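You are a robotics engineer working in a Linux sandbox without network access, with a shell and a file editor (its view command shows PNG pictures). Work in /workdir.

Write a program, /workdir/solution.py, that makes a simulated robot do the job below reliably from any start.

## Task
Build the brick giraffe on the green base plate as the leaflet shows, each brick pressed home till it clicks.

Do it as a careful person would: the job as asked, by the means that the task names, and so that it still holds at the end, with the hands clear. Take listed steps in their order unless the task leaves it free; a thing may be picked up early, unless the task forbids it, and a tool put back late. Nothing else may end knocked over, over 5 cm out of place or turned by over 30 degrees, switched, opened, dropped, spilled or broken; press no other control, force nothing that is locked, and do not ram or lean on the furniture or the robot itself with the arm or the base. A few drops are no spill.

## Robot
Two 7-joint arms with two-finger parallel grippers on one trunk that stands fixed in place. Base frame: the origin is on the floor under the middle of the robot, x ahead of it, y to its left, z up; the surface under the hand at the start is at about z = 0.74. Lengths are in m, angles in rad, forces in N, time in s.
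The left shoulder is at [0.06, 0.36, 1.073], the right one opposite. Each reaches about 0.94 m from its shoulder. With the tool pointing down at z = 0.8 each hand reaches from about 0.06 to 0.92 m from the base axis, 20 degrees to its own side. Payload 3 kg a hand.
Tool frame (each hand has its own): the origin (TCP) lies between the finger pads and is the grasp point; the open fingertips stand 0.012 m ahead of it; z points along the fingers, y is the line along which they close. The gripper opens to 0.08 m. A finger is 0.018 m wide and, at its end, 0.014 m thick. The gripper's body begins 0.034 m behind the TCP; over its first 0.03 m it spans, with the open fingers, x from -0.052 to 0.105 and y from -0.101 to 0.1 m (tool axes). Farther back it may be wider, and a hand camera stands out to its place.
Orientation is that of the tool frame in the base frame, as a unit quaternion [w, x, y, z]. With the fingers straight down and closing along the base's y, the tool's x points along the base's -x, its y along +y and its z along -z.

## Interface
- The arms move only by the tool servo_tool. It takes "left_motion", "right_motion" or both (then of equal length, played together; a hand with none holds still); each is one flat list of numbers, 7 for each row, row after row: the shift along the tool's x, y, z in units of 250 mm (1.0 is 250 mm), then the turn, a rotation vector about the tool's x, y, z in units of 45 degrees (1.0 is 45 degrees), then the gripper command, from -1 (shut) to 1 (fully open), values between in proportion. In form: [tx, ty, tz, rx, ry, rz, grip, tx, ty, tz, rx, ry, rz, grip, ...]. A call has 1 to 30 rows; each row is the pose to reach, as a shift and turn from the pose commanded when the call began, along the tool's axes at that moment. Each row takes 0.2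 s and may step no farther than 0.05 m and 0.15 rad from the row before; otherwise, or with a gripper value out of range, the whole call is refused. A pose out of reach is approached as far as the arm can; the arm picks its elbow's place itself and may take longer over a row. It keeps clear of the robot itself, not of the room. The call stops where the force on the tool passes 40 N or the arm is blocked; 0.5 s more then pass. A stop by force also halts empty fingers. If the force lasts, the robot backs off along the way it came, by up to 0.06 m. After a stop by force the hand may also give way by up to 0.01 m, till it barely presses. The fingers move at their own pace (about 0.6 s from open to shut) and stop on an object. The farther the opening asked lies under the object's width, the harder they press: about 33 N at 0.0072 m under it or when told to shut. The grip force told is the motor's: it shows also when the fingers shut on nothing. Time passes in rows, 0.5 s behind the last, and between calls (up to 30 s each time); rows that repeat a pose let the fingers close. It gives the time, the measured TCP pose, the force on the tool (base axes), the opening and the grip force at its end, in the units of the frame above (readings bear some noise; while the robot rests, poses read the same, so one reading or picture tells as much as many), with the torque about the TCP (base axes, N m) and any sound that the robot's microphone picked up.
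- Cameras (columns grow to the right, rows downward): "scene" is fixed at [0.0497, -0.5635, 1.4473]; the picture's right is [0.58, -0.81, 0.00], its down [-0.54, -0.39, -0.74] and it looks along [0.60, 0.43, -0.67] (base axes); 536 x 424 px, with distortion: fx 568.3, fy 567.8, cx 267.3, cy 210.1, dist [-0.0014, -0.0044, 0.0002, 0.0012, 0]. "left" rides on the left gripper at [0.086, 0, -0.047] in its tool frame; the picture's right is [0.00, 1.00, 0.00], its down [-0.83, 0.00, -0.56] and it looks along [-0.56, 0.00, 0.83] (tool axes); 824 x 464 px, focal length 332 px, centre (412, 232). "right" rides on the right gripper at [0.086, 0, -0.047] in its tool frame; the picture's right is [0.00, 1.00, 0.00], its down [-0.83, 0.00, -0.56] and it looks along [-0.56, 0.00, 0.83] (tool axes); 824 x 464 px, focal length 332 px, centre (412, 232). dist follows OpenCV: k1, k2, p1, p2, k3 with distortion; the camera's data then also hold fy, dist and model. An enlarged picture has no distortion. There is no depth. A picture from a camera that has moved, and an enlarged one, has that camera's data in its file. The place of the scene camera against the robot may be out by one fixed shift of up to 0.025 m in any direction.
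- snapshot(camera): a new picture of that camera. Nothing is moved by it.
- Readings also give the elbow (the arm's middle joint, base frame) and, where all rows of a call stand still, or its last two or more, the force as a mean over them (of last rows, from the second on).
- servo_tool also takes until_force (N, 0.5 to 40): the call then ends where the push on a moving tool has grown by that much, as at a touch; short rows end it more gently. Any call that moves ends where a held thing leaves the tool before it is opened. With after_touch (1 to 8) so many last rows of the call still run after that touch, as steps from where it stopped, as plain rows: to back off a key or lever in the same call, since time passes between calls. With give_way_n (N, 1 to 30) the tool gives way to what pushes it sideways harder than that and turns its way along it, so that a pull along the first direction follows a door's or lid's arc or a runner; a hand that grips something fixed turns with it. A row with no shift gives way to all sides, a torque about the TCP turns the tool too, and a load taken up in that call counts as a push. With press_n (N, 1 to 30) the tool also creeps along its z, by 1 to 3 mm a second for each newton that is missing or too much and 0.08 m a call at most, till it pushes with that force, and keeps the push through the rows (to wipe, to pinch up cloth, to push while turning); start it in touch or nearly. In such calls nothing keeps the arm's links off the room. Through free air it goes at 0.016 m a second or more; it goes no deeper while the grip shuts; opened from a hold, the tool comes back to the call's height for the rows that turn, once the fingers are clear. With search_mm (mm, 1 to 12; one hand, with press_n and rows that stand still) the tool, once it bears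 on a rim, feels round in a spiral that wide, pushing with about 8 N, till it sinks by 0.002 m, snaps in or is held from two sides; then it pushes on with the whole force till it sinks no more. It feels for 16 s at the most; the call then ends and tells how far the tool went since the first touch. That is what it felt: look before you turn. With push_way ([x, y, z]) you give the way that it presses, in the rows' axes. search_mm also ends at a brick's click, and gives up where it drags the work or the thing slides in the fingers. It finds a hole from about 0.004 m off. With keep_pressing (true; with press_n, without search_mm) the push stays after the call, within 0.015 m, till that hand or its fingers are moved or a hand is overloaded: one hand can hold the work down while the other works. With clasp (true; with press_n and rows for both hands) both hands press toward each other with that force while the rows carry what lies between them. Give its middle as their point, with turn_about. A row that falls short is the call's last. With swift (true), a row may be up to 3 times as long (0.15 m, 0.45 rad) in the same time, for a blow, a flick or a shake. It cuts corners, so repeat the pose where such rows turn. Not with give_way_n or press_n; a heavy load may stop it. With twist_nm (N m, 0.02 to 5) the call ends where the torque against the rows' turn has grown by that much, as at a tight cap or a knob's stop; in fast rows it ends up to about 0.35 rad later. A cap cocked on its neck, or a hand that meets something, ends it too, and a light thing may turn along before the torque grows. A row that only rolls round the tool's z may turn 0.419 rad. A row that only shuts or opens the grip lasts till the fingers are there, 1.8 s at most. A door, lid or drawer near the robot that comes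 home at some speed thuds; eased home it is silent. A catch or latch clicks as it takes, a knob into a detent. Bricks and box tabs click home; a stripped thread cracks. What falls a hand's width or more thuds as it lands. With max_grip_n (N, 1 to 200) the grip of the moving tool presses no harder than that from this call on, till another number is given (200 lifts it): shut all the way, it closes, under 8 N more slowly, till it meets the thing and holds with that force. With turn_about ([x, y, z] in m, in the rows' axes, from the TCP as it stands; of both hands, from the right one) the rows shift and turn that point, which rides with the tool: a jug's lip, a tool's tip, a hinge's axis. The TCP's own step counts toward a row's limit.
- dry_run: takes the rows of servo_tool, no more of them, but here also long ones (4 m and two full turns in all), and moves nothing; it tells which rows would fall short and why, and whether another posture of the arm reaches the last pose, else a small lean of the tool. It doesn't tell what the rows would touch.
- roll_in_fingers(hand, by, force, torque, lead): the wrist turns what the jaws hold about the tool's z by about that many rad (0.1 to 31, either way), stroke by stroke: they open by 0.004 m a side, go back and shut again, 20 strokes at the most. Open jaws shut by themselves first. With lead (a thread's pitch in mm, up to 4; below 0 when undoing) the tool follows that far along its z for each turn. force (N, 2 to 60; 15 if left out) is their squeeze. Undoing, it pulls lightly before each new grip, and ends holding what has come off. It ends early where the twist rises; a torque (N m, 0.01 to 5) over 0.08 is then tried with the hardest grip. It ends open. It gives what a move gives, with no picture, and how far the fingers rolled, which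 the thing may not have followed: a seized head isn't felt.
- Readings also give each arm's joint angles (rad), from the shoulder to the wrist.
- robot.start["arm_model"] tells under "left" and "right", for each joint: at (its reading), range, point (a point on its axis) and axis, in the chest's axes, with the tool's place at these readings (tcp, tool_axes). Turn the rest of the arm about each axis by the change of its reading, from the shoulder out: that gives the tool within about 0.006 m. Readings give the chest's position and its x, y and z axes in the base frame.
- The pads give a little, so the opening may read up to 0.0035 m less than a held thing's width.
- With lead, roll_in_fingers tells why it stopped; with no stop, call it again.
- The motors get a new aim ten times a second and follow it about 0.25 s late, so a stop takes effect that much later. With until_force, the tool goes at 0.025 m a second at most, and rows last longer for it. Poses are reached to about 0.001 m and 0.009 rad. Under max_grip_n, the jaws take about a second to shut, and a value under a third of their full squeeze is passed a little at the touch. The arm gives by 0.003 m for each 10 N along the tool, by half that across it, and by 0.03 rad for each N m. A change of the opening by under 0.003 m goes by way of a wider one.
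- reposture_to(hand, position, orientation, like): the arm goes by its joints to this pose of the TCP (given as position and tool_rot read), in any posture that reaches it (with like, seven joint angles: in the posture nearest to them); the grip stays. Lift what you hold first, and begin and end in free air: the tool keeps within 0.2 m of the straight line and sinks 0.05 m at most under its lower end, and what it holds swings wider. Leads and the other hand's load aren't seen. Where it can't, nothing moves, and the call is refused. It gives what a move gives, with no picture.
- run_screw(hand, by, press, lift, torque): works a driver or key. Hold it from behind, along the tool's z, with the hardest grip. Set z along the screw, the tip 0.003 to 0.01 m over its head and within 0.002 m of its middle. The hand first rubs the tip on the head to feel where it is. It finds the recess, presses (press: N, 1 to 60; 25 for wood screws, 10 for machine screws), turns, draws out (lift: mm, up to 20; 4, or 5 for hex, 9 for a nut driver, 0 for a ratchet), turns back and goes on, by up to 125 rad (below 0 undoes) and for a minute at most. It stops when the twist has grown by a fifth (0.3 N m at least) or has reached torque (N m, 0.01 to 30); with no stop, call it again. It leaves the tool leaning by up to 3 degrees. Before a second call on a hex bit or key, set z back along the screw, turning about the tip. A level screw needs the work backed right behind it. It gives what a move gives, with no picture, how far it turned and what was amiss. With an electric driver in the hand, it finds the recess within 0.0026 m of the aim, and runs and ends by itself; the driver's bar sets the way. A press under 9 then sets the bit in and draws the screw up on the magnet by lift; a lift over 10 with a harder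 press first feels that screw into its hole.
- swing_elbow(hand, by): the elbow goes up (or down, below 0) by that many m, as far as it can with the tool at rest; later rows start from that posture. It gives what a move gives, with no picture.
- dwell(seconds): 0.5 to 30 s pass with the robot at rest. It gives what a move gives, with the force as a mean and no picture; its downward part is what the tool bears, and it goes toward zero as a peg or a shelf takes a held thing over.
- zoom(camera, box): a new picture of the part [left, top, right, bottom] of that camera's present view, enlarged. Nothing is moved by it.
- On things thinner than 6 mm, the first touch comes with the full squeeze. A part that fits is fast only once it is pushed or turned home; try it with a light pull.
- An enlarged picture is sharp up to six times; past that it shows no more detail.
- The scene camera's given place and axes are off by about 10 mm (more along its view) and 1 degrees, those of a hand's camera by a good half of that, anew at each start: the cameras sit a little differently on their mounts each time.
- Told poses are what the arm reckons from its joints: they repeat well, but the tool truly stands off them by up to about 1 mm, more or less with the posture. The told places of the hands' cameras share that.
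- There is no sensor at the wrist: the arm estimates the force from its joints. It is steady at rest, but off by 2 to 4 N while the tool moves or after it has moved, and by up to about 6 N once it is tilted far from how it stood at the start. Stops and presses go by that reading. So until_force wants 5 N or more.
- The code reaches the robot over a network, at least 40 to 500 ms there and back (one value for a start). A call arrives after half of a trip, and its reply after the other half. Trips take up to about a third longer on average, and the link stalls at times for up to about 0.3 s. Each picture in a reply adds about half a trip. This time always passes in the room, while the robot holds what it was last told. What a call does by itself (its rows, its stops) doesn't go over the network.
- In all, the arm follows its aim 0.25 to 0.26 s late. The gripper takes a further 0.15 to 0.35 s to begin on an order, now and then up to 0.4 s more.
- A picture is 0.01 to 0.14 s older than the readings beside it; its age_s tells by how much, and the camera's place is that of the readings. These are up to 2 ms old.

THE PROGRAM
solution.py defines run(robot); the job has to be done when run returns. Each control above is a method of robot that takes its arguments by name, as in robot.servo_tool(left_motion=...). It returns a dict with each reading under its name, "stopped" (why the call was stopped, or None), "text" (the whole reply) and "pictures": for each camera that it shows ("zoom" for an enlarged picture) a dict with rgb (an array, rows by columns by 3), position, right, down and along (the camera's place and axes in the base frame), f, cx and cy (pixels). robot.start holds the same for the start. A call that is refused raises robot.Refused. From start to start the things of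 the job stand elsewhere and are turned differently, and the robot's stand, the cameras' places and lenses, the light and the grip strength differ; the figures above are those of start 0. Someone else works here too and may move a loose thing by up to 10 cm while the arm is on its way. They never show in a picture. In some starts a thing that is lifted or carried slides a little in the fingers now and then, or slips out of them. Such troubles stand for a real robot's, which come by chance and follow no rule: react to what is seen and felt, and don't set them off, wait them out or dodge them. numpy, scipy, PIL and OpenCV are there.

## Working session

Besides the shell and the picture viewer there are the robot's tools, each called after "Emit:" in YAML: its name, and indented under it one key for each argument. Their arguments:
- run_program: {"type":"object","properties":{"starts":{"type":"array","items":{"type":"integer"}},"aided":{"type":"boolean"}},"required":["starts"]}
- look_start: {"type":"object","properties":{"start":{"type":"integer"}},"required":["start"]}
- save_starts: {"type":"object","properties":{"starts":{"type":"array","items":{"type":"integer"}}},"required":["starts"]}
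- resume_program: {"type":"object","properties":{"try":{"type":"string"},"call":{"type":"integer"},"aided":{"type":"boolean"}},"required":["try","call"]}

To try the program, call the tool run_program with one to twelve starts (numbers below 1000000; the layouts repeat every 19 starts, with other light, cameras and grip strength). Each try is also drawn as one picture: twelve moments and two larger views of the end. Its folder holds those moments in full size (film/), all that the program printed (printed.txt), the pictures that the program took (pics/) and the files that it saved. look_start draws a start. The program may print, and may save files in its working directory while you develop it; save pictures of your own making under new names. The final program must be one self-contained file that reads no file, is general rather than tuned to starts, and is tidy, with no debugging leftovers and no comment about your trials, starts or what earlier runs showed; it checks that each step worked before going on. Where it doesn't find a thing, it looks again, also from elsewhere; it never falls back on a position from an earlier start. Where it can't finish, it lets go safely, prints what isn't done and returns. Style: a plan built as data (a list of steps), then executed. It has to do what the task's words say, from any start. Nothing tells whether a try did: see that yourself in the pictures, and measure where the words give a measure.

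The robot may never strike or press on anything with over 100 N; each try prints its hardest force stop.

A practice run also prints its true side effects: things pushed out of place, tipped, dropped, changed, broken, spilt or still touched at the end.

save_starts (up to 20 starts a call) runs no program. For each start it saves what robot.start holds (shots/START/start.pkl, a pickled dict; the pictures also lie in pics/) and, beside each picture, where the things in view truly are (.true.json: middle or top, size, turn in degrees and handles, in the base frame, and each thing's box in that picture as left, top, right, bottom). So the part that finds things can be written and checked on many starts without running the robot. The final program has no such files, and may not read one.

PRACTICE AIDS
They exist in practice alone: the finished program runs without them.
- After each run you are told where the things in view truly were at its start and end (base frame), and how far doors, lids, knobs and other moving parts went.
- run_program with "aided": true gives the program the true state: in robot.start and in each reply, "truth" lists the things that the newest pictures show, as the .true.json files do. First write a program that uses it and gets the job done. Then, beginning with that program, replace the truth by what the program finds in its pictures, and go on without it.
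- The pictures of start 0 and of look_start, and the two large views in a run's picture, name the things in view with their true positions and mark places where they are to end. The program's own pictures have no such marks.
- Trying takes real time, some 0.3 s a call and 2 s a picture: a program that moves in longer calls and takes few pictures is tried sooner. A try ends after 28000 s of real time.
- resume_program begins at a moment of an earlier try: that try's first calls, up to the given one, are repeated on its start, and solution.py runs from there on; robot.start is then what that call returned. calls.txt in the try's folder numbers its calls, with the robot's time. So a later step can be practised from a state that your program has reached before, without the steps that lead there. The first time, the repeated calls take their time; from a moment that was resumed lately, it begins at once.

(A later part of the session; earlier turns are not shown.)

```bash
cd /workdir; cat dev/src/d_hand.py dev/src/e_scene.py
```

```text
# ----------------------------------------------------------------------------------- the hands

DOWN = frame(np.diag([-1.0, 1.0, -1.0]))
WIDE_OPEN = 0.08
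WRIST_BACK, WRIST_ASIDE = 0.207, 0.088
LONGEST_STRETCH, NEAREST_WRIST, REACH_RESERVE = 0.71, 0.217, 0.004
WRIST_MIDDLE, WRIST_RANGE = 1.05, 2.55


class Trouble(Exception):
    """A step went wrong in a way that a fresh look and another try may mend."""


class Hand:
    """One arm with its gripper and camera; poses are those of the tool in the base frame."""

    def __init__(self, robot, side, readings):
        self.robot, self.side, self.readings = robot, side, readings
        self.sign = 1 if side == "left" else -1
        self.shoulder = np.array(robot.start["arm_model"][side]["point"][0]) + readings["chest position"]
        told = robot.start["pictures"][side]
        axes = Rotation.from_matrix(np.column_stack([told["right"], told["down"], told["along"]]))
        self.mount = inverse(self.tool) @ frame(axes.as_matrix(), told["position"])
        self.size = np.array(told["rgb"].shape[1::-1])
        self.lens = {name: told[name] for name in ("f", "cx", "cy")}
        self.asked_opening = WIDE_OPEN
        self.tint = np.ones(3)
        self.sounds = ""

    def call(self, control, **arguments):
        """Calls one of the robot's controls, and keeps its readings and what was heard."""
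        try:
            reply = control(**arguments)
        except self.robot.Refused as refusal:
            raise Trouble(f"a call was refused: {refusal}") from None
        self.readings.update(reply)
        self.sounds += str(reply.get("heard") or "")
        return reply

    def read(self, name):
        return self.readings[f"{self.side}_{name}"]

    @property
    def tool(self):
        w, x, y, z = self.read("tool_rot")
        return frame(Rotation.from_quat([x, y, z, w]).as_matrix(), self.read("position"))

    @property
    def opening(self):
        return self.read("opening")

    def play(self, poses, **options):
        """Plays the poses as rows of one call."""
        back, rows = inverse(self.tool), []
        for T in poses:
            step = back @ T
            rows += [*step[:3, 3] / 0.25, *rotvec(step) / (np.pi / 4), 2 * self.asked_opening / WIDE_OPEN - 1]
        return self.call(self.robot.servo_tool, **{f"{self.side}_motion": [float(v) for v in rows]}, **options)

    def twist_between(self, A, B):
        """The turn about the vertical from A to B that keeps the last joint in its range."""
        return self.wrist_angle(B) - self.wrist_angle(A) + self.bearing(B) - self.bearing(A)

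    def bearing(self, T):
        return np.arctan2(*(T[:2, 3] - self.shoulder[:2])[::-1])

    def wrist_angle(self, T):
        """The tool's heading against the arm's, from the middle of the wrist's range."""
        return wrap(heading(T) - self.bearing(T) + self.sign * WRIST_MIDDLE)

    def wrist(self, T):
        """Where the forearm ends when the tool is at T."""
        above = apply(T, (0, 0, -WRIST_BACK))
        back = self.shoulder - above
        back -= (back @ T[:3, 2]) * T[:3, 2]
        return above + WRIST_ASIDE * back / np.linalg.norm(back)

    def stretch(self, T):
        return np.linalg.norm(self.wrist(T) - self.shoulder)

    def out_of_reach(self, T, reserve=0.0):
        """How much too far from the shoulder the pose lies; below 0 where it is too near."""
        arm = self.wrist(T) - self.shoulder
        return (max(np.linalg.norm(arm) - LONGEST_STRETCH + reserve, 0)
                - max(NEAREST_WRIST + reserve - np.linalg.norm(arm[:2]), 0))

    def reaches(self, T):
        outward = T[:3, 2] @ turn(z=self.bearing(T))[:3, 0]
        return abs(self.wrist_angle(T)) < WRIST_RANGE and outward < 0.7 and not self.out_of_reach(T, REACH_RESERVE)

    def within_reach(self, T):
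        """The pose, shifted toward the shoulder or away from it as far as it takes to reach it."""
        for _ in range(4):
            if excess := self.out_of_reach(T):
                T = shift(*-excess * turn(z=self.bearing(T))[:3, 0]) @ T
        return T

    def viewpoint(self, point, yaw, tilt, distance):
        """The pose from which the camera looks at the point; a tilt makes it look more steeply."""
        return upright(*point, yaw) @ turn(y=tilt) @ DOWN @ shift(*-apply(self.mount, (0, 0, distance)))

    def path(self, start, goal, pace=0.04):
        """Evenly spaced poses from start (left out) to goal, on a line that bends to stay in reach."""
        twist = self.twist_between(start, goal)
        lean = rotvec(inverse(turn(z=twist) @ start) @ goal)
        way = goal[:3, 3] - start[:3, 3]
        least = 1 + int(max(np.linalg.norm(way) / pace, (abs(twist) + np.linalg.norm(lean)) / 0.14))
        for count in range(least, 2 * least + 2):
            poses = [self.within_reach(frame((turn(z=s * twist) @ start @ turn(*s * lean))[:3, :3], start[:3, 3] + s * way))
                     for s in np.arange(1, count + 1) / count]
            if np.linalg.norm(np.diff([T[:3, 3] for T in (start, *poses)], axis=0), axis=1).max() < 0.046:
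                break
        return poses

    def move(self, *goals, pace=0.04, **options):
        """Goes through the goals, with a short rest at each."""
        poses = [self.tool]
        for goal in goals:
            poses += self.path(poses[-1], goal, pace) + [goal]
        for k in range(1, len(poses), 30):
            reply = self.play(poses[k:k + 30], **options)
            if reply["stopped"]:
                break
        return reply

    def raise_elbow(self):
        """Brings the elbow back over the arm's line, from which it wanders as the wrist turns."""
        aside = (self.read("elbow") - self.shoulder) @ turn(z=self.bearing(self.tool))[:3, 1]
        if abs(aside) > 0.075:
            with contextlib.suppress(Trouble):
                self.call(self.robot.swing_elbow, hand=self.side, by=0.3)

    def press(self, force):
        """Presses straight down with the force."""
        return self.play([self.tool] * 8, press_n=force, push_way=[float(v) for v in -self.tool[2, :3]])

    def set_fingers(self, opening):
        self.asked_opening = min(opening, WIDE_OPEN)
        self.play([self.tool])

    def let_go(self, opening):
        """Opens the fingers and then draws them up."""
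        self.asked_opening = min(opening, WIDE_OPEN)
        self.play([self.tool] + self.path(self.tool, shift(z=0.045) @ self.tool, pace=0.02))

    def look(self, points=None):
        """A new picture: of the whole view, or enlarged round the points."""
        if points is None:
            data = self.call(self.robot.snapshot, camera=self.side)["pictures"][self.side]
        else:
            local = apply(inverse(self.tool @ self.mount), points)
            pixels = local[:, :2] / np.maximum(local[:, 2:], 0.01) * self.lens["f"] + [self.lens["cx"], self.lens["cy"]]
            low, high = np.clip([pixels.min(0), pixels.max(0)], 0, self.size)
            size = np.floor(self.size * np.clip(((high - low) / self.size).max(), 0.2, 0.95))
            corner = np.round(np.clip((low + high - size) / 2, 0, self.size - size))
            box = [int(v) for v in (*corner, *(corner + size))]
            data = self.call(self.robot.zoom, camera=self.side, box=box)["pictures"]["zoom"]
        return Picture(data, self.tool, self.mount, self.opening)


def solve_mount(mount, sightings, floor):
    """The camera's mount and the plate's pose that best agree with (tool pose, plate in camera) pairs."""
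    def unpack(x):
        return mount @ shift(*x[:3]) @ turn(*x[3:6]), upright(*x[6:])

    def errors(x):
        camera, plate = unpack(x)
        misfits = [inverse(plate) @ tool @ camera @ seen for tool, seen in sightings]
        return np.concatenate([np.r_[m[:3, 3] / 0.0003, rotvec(m) / 0.002] for m in misfits]
                              + [x[:3] / 0.006, x[3:6] / 0.01, (x[8:9] - floor) / 0.0007])

    first = sightings[0][0] @ mount @ sightings[0][1]
    result = least_squares(errors, np.r_[np.zeros(6), first[:3, 3], heading(first)], loss="soft_l1", x_scale=0.01)
    return *unpack(result.x), np.sqrt(np.mean(result.fun[:-7] ** 2))


# ----------------------------------------------------------------- the scene and the room in it

TRAY_THICKNESS = 0.009
RIM_WIDTH, RIM_HEIGHT = 0.008, 0.004
LEAFLET_LENGTH, LEAFLET_LEAN = 0.3, np.radians(30)
FOREARM_DEPTH, FOREARM_WIDTH = 0.075, 0.12


def grid(half, z, spacing):
    return box_corners(*(np.linspace(-h, h, 2 + int(2 * h / spacing)) for h in half), np.atleast_1d(z))


def height_of(kind):
    return shape_of(kind).corners[:, 2].max()


@functools.cache
def cover_of(kind, level=True):
    """Points all over the top of a brick, or all over it where it is not level; a patch of
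    unknown kind counts as large."""
    if kind is None:
        return grid((0.02, 0.02), 2 * PITCH, 0.006)
    heights = np.linspace(height_of(kind), 0, 1 if level else 4)
    if kind == "horn":
        return np.vstack([circle(0, 0, z, HORN_RADIUS, 16)[0] for z in heights])
    return grid(half_size(kind), heights, 0.006)


def over(pose, kind, point, margin):
    """Whether the point lies over the foot of a brick of that kind and pose."""
    return (abs(apply(inverse(pose), point)[:2]) < half_size(kind) + margin).all()


def one_and_the_same(a, b):
    """Whether two sightings lie so close that they cannot be of two bricks."""
    margin = 0.006 if a.kind and b.kind else 0.014
    return any(over(p.pose, p.kind or "2x2", q.centre, margin) and abs((q.centre - p.centre) @ p.pose[:3, 2]) < LAYER
               for p, q in ((a, b), (b, a)))


def hand_boxes(shut, opened, margin=0.0, load=None):
    """The low and high corners of boxes, endless toward the wrist, that hold the hand with its
    fingers anywhere between two openings, and its load (corners in the tool's frame)."""
    boxes = [((-0.055, -0.105), (0.048, 0.105), -0.03), ((0.0, -0.038), (0.109, 0.038), -0.03),
             ((-0.095, -0.095), (0.095, 0.095), -0.09)]
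    for front, thickness in ((0.0128, 0.0163), (-0.004, 0.021), (-0.012, 0.028), (-0.022, 0.038)):
        inner, outer = shut / 2, opened / 2 + thickness
        boxes += [((-0.0113, inner), (0.0113, outer), front), ((-0.0113, -outer), (0.0113, -inner), front)]
    if load is not None:
        boxes.append((load[:, :2].min(0), load[:, :2].max(0), load[:, 2].max()))
    return (np.array([(*low, -np.inf) for low, _, _ in boxes]) - margin,
            np.array([(*high, front) for _, high, front in boxes]) + margin)


def front_corners(boxes):
    low, high = boxes
    return np.vstack([np.column_stack([x[:, 0], y[:, 1], high[:, 2]]) for x, y in product((low, high), repeat=2)])


def clearance(boxes, local):
    """The least distance, up to 0.01 m, from the boxes to points in the tool's frame."""
    outside = np.maximum(np.maximum(boxes[0] - local[:, None], local[:, None] - boxes[1]), 0)
    return np.sqrt((outside ** 2).sum(2).min(initial=0.01 ** 2))


class Scene:
    """What is known of the things on the table, and the tool poses at which something went wrong."""

    def __init__(self, plate):
        self.plate, self.built, self.bricks, self.mishaps = plate, 0, [], []
        self.tray = self.tray_half = self.leaflet = self.fixtures = None

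    def note_furniture(self, pictures, masks):
        """Finds the tray, and tells whether it did, and the leaflet; where that is not seen, a wide
        one right behind the tray stands for it."""
        found = find_tray(pictures, masks, self.plate)
        if found is None:
            return False
        self.tray, self.tray_half = found
        a, b = self.tray_half + RIM_WIDTH / 2
        rims = [apply(shift(x, y), grid(half, RIM_HEIGHT, 0.006)) for side in (-1, 1)
                for x, y, half in ((side * a, 0, (RIM_WIDTH / 2, b)), (0, side * b, (a, RIM_WIDTH / 2)))]
        foot, half_width = find_leaflet(pictures, masks, *found) or (self.tray @ shift(a + 0.03), b + 0.1)
        sheet = foot @ shift(z=-TRAY_THICKNESS) @ turn(y=LEAFLET_LEAN - np.pi / 2) @ shift(LEAFLET_LENGTH / 2)
        half = LEAFLET_LENGTH / 2, max(half_width, 0.21) + 0.01
        self.leaflet = apply(sheet, grid(half, (-0.01, 0), 1))
        self.fixtures = np.vstack([apply(self.tray, np.vstack(rims)), apply(sheet, grid(half, 0.003, 0.012))])
        return True

    def note_plate(self, views):
        """Follows the plate if the pictures, with their masks, show that it has been moved."""
        model = model_after(self.built)
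        fits = [find_plate(*view, self.plate[2, 3], model) for view in views
                if view[0].holds(view[0].project(self.plate[:3, 3]), 0)]
        if any(fits):
            pose = max(filter(None, fits), key=merit_of).pose
            if self.built == 0 and pose[:3, 0] @ self.plate[:3, 0] < 0:
                pose = pose @ turn(z=np.pi)
            if gap(pose, self.plate) > 0.003 or abs(wrap(heading(pose) - heading(self.plate))) > 0.03:
                self.plate = upright(*pose[:2, 3], self.plate[2, 3], heading(pose))

    def note_bricks(self, picture, masks, focus=None):
        """Takes in the loose bricks of a picture; of two views of one brick the better counts."""
        for brick in find_bricks(picture, masks, self.floors, self.model(), focus):
            if unblocked(brick.centre[None], picture.eye, solid(self.leaflet)[None])[0]:
                brick.pose = self.grounded(picture, brick.kind or "2x2", brick.pose)
                twins = [b for b in self.bricks if one_and_the_same(b, brick)]
                if all(brick.merit > b.merit for b in twins):
                    self.bricks = [b for b in self.bricks if b not in twins] + [brick]

    def model(self):
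        """The shape of each brick that is built in."""
        return [placed(shape_of(step.kind), self.plate @ seat(step)) for step in PLAN[:self.built]]

    def level(self, points):
        """The height of the tray's floor or of the table under the points."""
        on_tray = (abs(apply(inverse(self.tray), points)[..., :2]) < self.tray_half + RIM_WIDTH - 0.002).all(-1)
        return self.tray[2, 3] - TRAY_THICKNESS * ~on_tray

    def floors(self, picture, pixel):
        """The heights on which a brick seen at the pixel may rest: the ground, then the model's tops."""
        uppermost = {(step.column, step.row): step for step in PLAN[:self.built]}.values()
        found = [self.level(picture.on_level(pixel, self.tray[2, 3] + LAYER / 2))]
        for pose, kind in [(self.plate, "plate")] + [(self.plate @ seat(step), step.kind) for step in uppermost]:
            top = pose[2, 3] + height_of(kind)
            if over(pose, kind, picture.on_level(pixel, top + LAYER / 2), 0.004):
                found.append(top)
        return found

    def grounded(self, picture, kind, pose):
        """A brick's pose, slid along the line of sight till it rests on the nearest floor."""
        corners, centre = apply(pose, shape_of(kind).corners), apply(pose, centre_of(kind))
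        low, pixel = corners[:, 2].min(), picture.project(centre)
        ground = self.level(corners[corners[:, 2] < low + 0.001].mean(0))
        floor = min([ground] + self.floors(picture, pixel)[1:], key=lambda z: abs(z - low))
        return shift(*picture.on_level(pixel, floor + centre[2] - low) - centre) @ pose

    def astray(self, brick):
        """Whether the brick has fallen over or lies on the plate."""
        return brick.pose[2, 2] < 0.995 or over(self.plate, "plate", brick.centre, 0.005)

    def stock(self):
        """For each colour and kind, how many more bricks are known than the plan still needs."""
        stock = Counter((brick.colour, brick.kind) for brick in self.bricks)
        stock.subtract((step.colour, step.kind) for step in PLAN[self.built:])
        return stock

    def doubtful(self):
        """The patches and spare bricks that have the colour of a missing brick, the likeliest first."""
        stock = self.stock()
        colours = {colour for colour, _ in -stock}
        found = [b for b in self.bricks if b.colour in colours and stock[b.colour, b.kind] > 0 and not b.checked
                 and (abs(apply(inverse(self.tray), b.centre)[:2]) < self.tray_half + 0.25).all()]
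        return sorted(found, key=lambda b: (b.merit, gap(b.pose, self.tray)))

    def parking(self, hand):
        """A place to wait over the tray's end, where neither the other arm nor a wall is."""
        y = self.tray[1, 3] + hand.sign * (self.tray_half[1] + 0.05)
        return upright(0.46, np.clip(y, -0.5, 0.5), 1.1, 0) @ DOWN

    def open_to(self, hand, pose):
        """Whether the place lies well clear of where the other hand waits."""
        return hand.sign * (pose[1, 3] - self.tray[1, 3]) > 0.24 - self.tray_half[1]

    @contextlib.contextmanager
    def noting_mishap(self, T):
        try:
            yield
        except Trouble:
            self.mishaps.append(T)
            raise

    def went_wrong_at(self, T):
        """Whether the hand has had a mishap in this pose, or in it turned half round."""
        return any(np.linalg.norm(T[:3, 3] - M[:3, 3]) < 0.0028 and abs(T[:3, 1] @ M[:3, 1]) > 0.99
                   and T[:3, 2] @ M[:3, 2] > 0.99 for M in self.mishaps)

    def obstacles(self, without=(), built=None):
        """Points on top of everything but the given bricks, with so many steps built."""
        steps = PLAN[:self.built if built is None else built]
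        return np.vstack([self.fixtures, apply(self.plate, cover_of("plate"))]
                         + [apply(self.plate @ seat(step), cover_of(step.kind)) for step in steps]
                         + [apply(b.pose, cover_of(b.kind, b.pose[2, 2] > 0.995)) for b in self.bricks if b not in without])

    def room(self, hand, T, boxes, obstacles):
        """How much room the hand at T and its forearm leave, up to 0.01 m; 0 where they touch."""
        corners = apply(T, front_corners(boxes))
        if (corners[:, 2] < self.level(corners)).any():
            return 0.0
        wrist = hand.wrist(T)
        tall = obstacles[obstacles[:, 2] > wrist[2] - FOREARM_DEPTH, :2] - wrist[:2]
        back = -turn(z=hand.bearing(T))[:2, 0]
        if (np.linalg.norm(tall - np.clip(tall @ back, 0, 0.3)[:, None] * back, axis=1) < FOREARM_WIDTH).any():
            return 0.0
        near = (obstacles[:, 2] > corners[:, 2].min() - 0.01) & (abs(obstacles[:, :2] - T[:2, 3]) < 0.25).all(1)
        return clearance(boxes, apply(inverse(T), obstacles[near]))

    def with_room(self, hand, pose):
        """The pose, or one as near above it as the open hand has room and reach."""
        boxes, obstacles = hand_boxes(0, WIDE_OPEN, 0.02), self.obstacles()
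        while not self.room(hand, hand.within_reach(pose), boxes, obstacles):
            pose = shift(z=0.01) @ pose
        return hand.within_reach(pose)

    def route(self, hand, goal, load=None):
        """The corners of the lowest free way from where the hand is to the goal."""
        start, obstacles = hand.tool, self.obstacles()
        boxes = hand_boxes(0, max(hand.opening, hand.asked_opening), 0.012, load)
        for height in np.arange(min(start[2, 3], goal[2, 3]), 1.25, 0.02):
            ends = [hand.within_reach(shift(z=height - T[2, 3]) @ T) if height > T[2, 3] else T for T in (start, goal)]
            if all(self.room(hand, T, boxes, obstacles) for T in hand.path(*ends, pace=0.015)):
                return [T for T in ends if T is not start and T is not goal] + [goal]
        raise Trouble("there is no free way for the hand")
```

```bash
cd /workdir; cat dev/src/f_planner.py
```

```text
# ------------------------------------------------------------------------------- choosing grasps

GRIP_HEIGHT = 0.0185
HOVER = 0.04

# The tool's pose in a brick's frame, the brick's width between the fingers, how awkward that is,
# and the pose over the ground in which the brick is let go again.
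Grip = namedtuple("Grip", "pose width cost rest")
# A grip on a brick that is first turned into itself (spin), and the opening on the way down.
Grasp = namedtuple("Grasp", "hand brick spin grip opening cost")


def usable(kind, proposals):
    """Those of the (pose, cost, rest) proposals in which the brick fits in the hand, as grips; a
    rest is raised a little where the hand would otherwise touch the ground."""
    found = []
    for pose, cost, rest in proposals:
        local = apply(inverse(pose), cover_of(kind, False))
        width = 2 * abs(local[abs(local[:, 0]) < 0.02, 1]).max()
        drop = max(0.0005 - apply(rest @ pose, front_corners(hand_boxes(width, width + 0.012)))[:, 2].min(), 0)
        if width < WIDE_OPEN - 0.014 and local[:, 2].min() > -0.029 and drop < 0.035:
            found.append(Grip(pose, width, cost + 50 * drop, shift(z=drop) @ rest))
    return found


def grips(kind, quarter_turns, offsets, lifts, pitches=(0,)):
    """Grips on a standing brick; the offsets, of which the first is best, run along the fingers' width."""
    return usable(kind, [
        (turn(z=k * np.pi / 2) @ shift(x * (1 if k < 2 else -1), 0, GRIP_HEIGHT + lift) @ turn(y=pitch) @ DOWN,
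         abs(pitch) + 40 * lift + (lift < 0) + 20 * abs(x - offsets[0]), np.eye(4))
        for pitch, lift, x, k in product(pitches, lifts, offsets, quarter_turns)])


@functools.cache
def pressing_grips(step):
    return grips(step.kind, (0, 1, 2, 3) if step.kind in ("2x2", "horn") else (0, 2), [step.grip], (0, 0.003))


@functools.cache
def carrying_grips(kind):
    """Grips that may also be off centre, lengthwise, high (beside the rim) or pitched (far away)."""
    lifts, pitches, asides = (0, 0.004, 0.008), (0, -0.2, 0.2, -0.37, 0.37, 0.55, 0.7), (0, -0.009, 0.009)
    if "slope" in kind:
        back = -half_size(kind)[0]
        by_the_lip = [grip for lift, pitch in ((-0.004, 0), (-0.003, 0.2), (-0.002, 0.37), (-0.001, 0.55))
                      for grip in grips(kind, (1, 3), asides, (lift,), {pitch, -pitch})]
        return grips(kind, (0, 2), (back + 0.012, back + 0.005), lifts, pitches) + by_the_lip
    offsets = {"2x6": (0, -0.02, 0.02, -0.036, 0.036), "horn": (0,)}.get(kind, asides)
    return grips(kind, (0, 1) if kind == "2x3" else (0,), offsets, lifts, pitches)


def tips(kind, attitude):
    """The turns about y that make a brick so turned topple toward its foot when let go, with their cost."""
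    angles = np.arange(0, np.pi, 0.035)
    corners = apply(attitude, shape_of(kind).corners - centre_of(kind))
    heights = (np.outer(np.sin(angles), corners[:, 0]) - np.outer(np.cos(angles), corners[:, 2])).max(1)
    sunk = np.maximum.accumulate(heights) - heights
    for depth, cost in ((0.0014, 0), (0.0005, 0.4)):
        past = (sunk > depth).argmax()
        rest = angles[past + (np.diff(heights[past:], append=1) > 0).argmax()]
        gain = (turn(y=rest) @ attitude)[2, 2] - attitude[2, 2]
        if past and gain > (-0.1 if kind == "2x6" else 0.3):
            yield angles[past], cost + 1.5 * (gain < 0.3)


def grip_heights(corners):
    return {0.0175, *(max(0.0175, corners[:, 2].max() - depth) for depth in (0, 0.008))}


def tumbling_grips(brick):
    """Grips across a level axis of a fallen brick, about which the wrist then tips it over."""
    kind, proposals = brick.kind, []
    for axis in np.vstack([np.eye(3), -np.eye(3)]):
        across = brick.pose[:3, :3] @ axis
        if abs(across[2]) > 0.4 or (axis[2] and kind != "2x6"):
            continue
        ahead = np.cross(across, [0, 0, 1]) / np.linalg.norm(across[:2])
        attitude = frame(np.array([ahead, across, np.cross(ahead, across)]) @ brick.pose[:3, :3])
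        lying = resting(kind, attitude)
        corners = apply(lying, shape_of(kind).corners)
        offsets = (0,) if "slope" in kind and axis[0] else (0, min(corners[:, 0].min() + 0.012, -0.005))
        for angle, cost in tips(kind, attitude):
            rest = resting(kind, turn(y=angle) @ attitude)
            proposals += [(inverse(lying) @ shift(x, 0, z) @ turn(y=pitch) @ turn(z=half) @ DOWN,
                           cost - 0.4 * pitch - 10 * x, rest) for x, z, pitch, half
                          in product(offsets, grip_heights(corners), np.arange(-0.9, 0.1, 0.15), (0, np.pi))]
    return usable(kind, proposals)


def rough_grips(brick):
    """Grips from any side, whichever way the brick lies, that only serve to get it into the open."""
    lying = resting(brick.kind, frame(brick.pose[:3, :3]))
    heights = grip_heights(apply(lying, shape_of(brick.kind).corners))
    return usable(brick.kind, [
        (inverse(lying) @ turn(z=yaw) @ shift(back * np.sign(pitch), 0, z) @ turn(y=pitch) @ DOWN,
         4 + 0.5 * abs(pitch) + 40 * back + 0.5 * abs(np.sin(2 * (yaw - heading(lying)))), lying)
        for yaw, pitch, back, z in product(heading(lying) + np.arange(24) * np.pi / 12,
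                                           (0.1, 0.4, 0.55, -0.4, -0.75, -1.0), (0, 0.011), heights)])


def awkwardness(hand, T):
    """Grows toward the ends of the arm's reach and of the wrist's range."""
    return 6 * max(hand.stretch(T) - 0.64, 0) + 0.3 * max(abs(hand.wrist_angle(T)) - 1.6, 0)


def spins_of(kind):
    return [turn(z=a) for a in np.arange(0, 6.2, np.pi / 6 if kind == "horn" else symmetry(kind))]


def grasps(scene, hands, brick, choices, obstacles, spins=(np.eye(4),)):
    """The ways to take the brick with one of the grips, the more promising first."""
    options = []
    for hand in hands:
        if scene.open_to(hand, brick.pose):
            options += [Grasp(hand, brick, spin, grip, None, grip.cost + awkwardness(hand, T))
                        for grip in choices for spin in spins if hand.reaches(T := brick.pose @ spin @ grip.pose)]
    for grasp in sorted(options, key=lambda option: option.cost):
        T, width = brick.pose @ grasp.spin @ grasp.grip.pose, grasp.grip.width
        for spare in (0.014, 0.007):
            room = scene.room(grasp.hand, T, hand_boxes(width, width + spare), obstacles)
            if room and not scene.went_wrong_at(T):
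                tightness = 60 * max(0.003 - room, 0) + 40 * (0.014 - spare)
                yield grasp._replace(opening=width + spare, cost=grasp.cost + tightness)
                break


def fits(scene, hand, pose, grip, obstacles):
    """Whether the hand can bring a brick to the pose and open there."""
    T, width = pose @ grip.pose, grip.width
    return (hand.reaches(T) and hand.reaches(shift(z=HOVER) @ T) and scene.open_to(hand, T)
            and scene.room(hand, T, hand_boxes(width, width + 0.012), obstacles) > 0)


def building_grasps(scene, hands, brick, index):
    """The grasps with which a hand can both take the brick and press it on, as that step of the plan."""
    step, obstacles = PLAN[index], scene.obstacles([brick], index)
    goal = scene.plate @ seat(step)
    for hand in hands if brick.stands else ():
        choices = [grip._replace(cost=grip.cost + awkwardness(hand, goal @ grip.pose)) for grip in pressing_grips(step)
                   if fits(scene, hand, goal, grip, obstacles)]
        for grasp in grasps(scene, [hand], brick, choices, obstacles, spins_of(step.kind)):
            start, end = brick.pose @ grasp.spin @ grasp.grip.pose, goal @ grasp.grip.pose
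            twist = abs(hand.twist_between(hand.tool, start)) + abs(hand.twist_between(start, end))
            waiting = hand.tool[2, 3] > 1.07
            yield grasp._replace(cost=grasp.cost + 0.04 * twist + 0.2 * waiting + gap(start, end))


def carrying_grasps(scene, hands, brick, built=None, without=(), roughly=False):
    """The few best grasps that only have to lift the brick, or to tip a fallen one; the best first."""
    obstacles = scene.obstacles([brick, *without], built)
    if brick.stands and not roughly:
        found = grasps(scene, hands, brick, carrying_grips(brick.kind), obstacles, spins_of(brick.kind))
    else:
        found = grasps(scene, hands, brick, (rough_grips if roughly else tumbling_grips)(brick), obstacles)
    return sorted(islice(found, 4), key=lambda grasp: grasp.cost)


def free_spots(scene, hand, brick, grip, for_long):
    """Poses on the tray where the hand can let the brick go: near the plate or, if it is to lie
    there for long, on the hand's own side and clear of the giraffe to come."""
    obstacles = scene.obstacles([brick], len(PLAN) if for_long else None)
    nearest, need = cKDTree(obstacles[:, :2]).query, 0.015 if grip.rest[2, 2] > 0.995 else 0.035
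    spots = apply(scene.tray, grid(scene.tray_half - 0.03, 0, 0.015))
    spots = spots[nearest(spots[:, :2])[0] > need + half_size(brick.kind).min()]
    wish = scene.plate[:3, 3] + for_long * np.array([-0.05, 0.28 * hand.sign, 0])
    for spot in sorted(spots, key=lambda p: np.linalg.norm(p - wish)):
        for angle in (0, 0.7, -0.7, 1.4, -1.4, 2.1, -2.1):
            yaw = hand.bearing(shift(*spot)) - hand.sign * WRIST_MIDDLE + angle - heading(grip.rest @ grip.pose)
            pose = upright(*spot, yaw) @ grip.rest
            if (nearest(apply(pose, cover_of(brick.kind))[:, :2])[0].min() > need and not scene.went_wrong_at(pose @ grip.pose)
                    and fits(scene, hand, pose, grip, obstacles)):
                yield pose


def handy(scene, hands, brick):
    """Whether the brick can be built in from where it lies, however late that may be."""
    steps = [k for k, step in enumerate(PLAN) if (step.colour, step.kind) == (brick.colour, brick.kind)]
    return any(building_grasps(scene, hands, brick, steps[-1]))


def endangered(scene, hands, brick, next_brick):
    """Whether building the next brick in would make it harder to get at this one."""
    now = carrying_grasps(scene, hands, brick)
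    later = carrying_grasps(scene, hands, brick, scene.built + 1, [next_brick])
    return bool(now) and (not later or later[0].cost > now[0].cost + 0.15)


def better_place(scene, hands, brick, needed):
    """A grasp and a free spot for the brick, from which it can be built in if it is needed now; or None."""
    for roughly in (False, True):
        for_long = roughly or not (needed and brick.stands)
        options = [grasp for hand in hands for grasp in carrying_grasps(scene, [hand], brick, roughly=roughly)[:2]]
        for grasp in sorted(options, key=lambda option: option.cost):
            for spot in islice(free_spots(scene, grasp.hand, brick, grasp.grip, for_long), 300):
                if for_long and brick.stands and gap(spot, brick.pose) < 0.08:
                    continue
                with brick.supposed_at(spot):
                    if (carrying_grasps(scene, hands, brick) if roughly
                            else for_long or any(building_grasps(scene, hands, brick, scene.built))):
                        return grasp, spot
        if options and brick.stands:
            break
    return None


def in_the_way(scene, hands, wanted):
    """The other bricks, by how likely they keep the hands from a wanted one or from setting it down."""
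    places = [scene.plate] if any(carrying_grasps(scene, hands, b) for b in wanted) else [b.pose for b in wanted]
    others = [b for b in scene.bricks if b.kind and b not in wanted and b.laid_at != scene.built]
    return sorted(others, key=lambda b: min(gap(b.pose, place) for place in places))[:5]


def next_action(scene, hands):
    """The grasp to make next and the spot to let that brick go at; with no spot it is built in."""
    step = PLAN[scene.built]
    known = [b for b in scene.bricks if b.kind]
    wanted = sorted((b for b in known if (b.colour, b.kind) == (step.colour, step.kind)), key=lambda b: gap(b.pose, scene.plate))
    if not wanted:
        raise Trouble(f"no {step.colour} {step.kind} is to be seen")
    strays = [b for b in known if scene.astray(b)]
    awkward = [b for b in known if b.stands and not handy(scene, hands, b)]
    direct = min((grasp for brick in wanted for grasp in building_grasps(scene, hands, brick, scene.built)),
                 key=lambda grasp: grasp.cost - 0.5 * (grasp.brick in awkward) - 5 * (grasp.brick in strays), default=None)
    if direct:
        to_move = [b for b in awkward if b.laid_at != scene.built and endangered(scene, hands, b, direct.brick)]
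    else:
        to_move = wanted + in_the_way(scene, hands, wanted)
    for brick in strays + to_move:
        if not (direct and brick is direct.brick):
            if found := better_place(scene, hands, brick, not direct and brick in wanted):
                return found
    if direct:
        return direct, None
    scene.mishaps = []
    raise Trouble(f"no {step.colour} {step.kind} can be taken")
```

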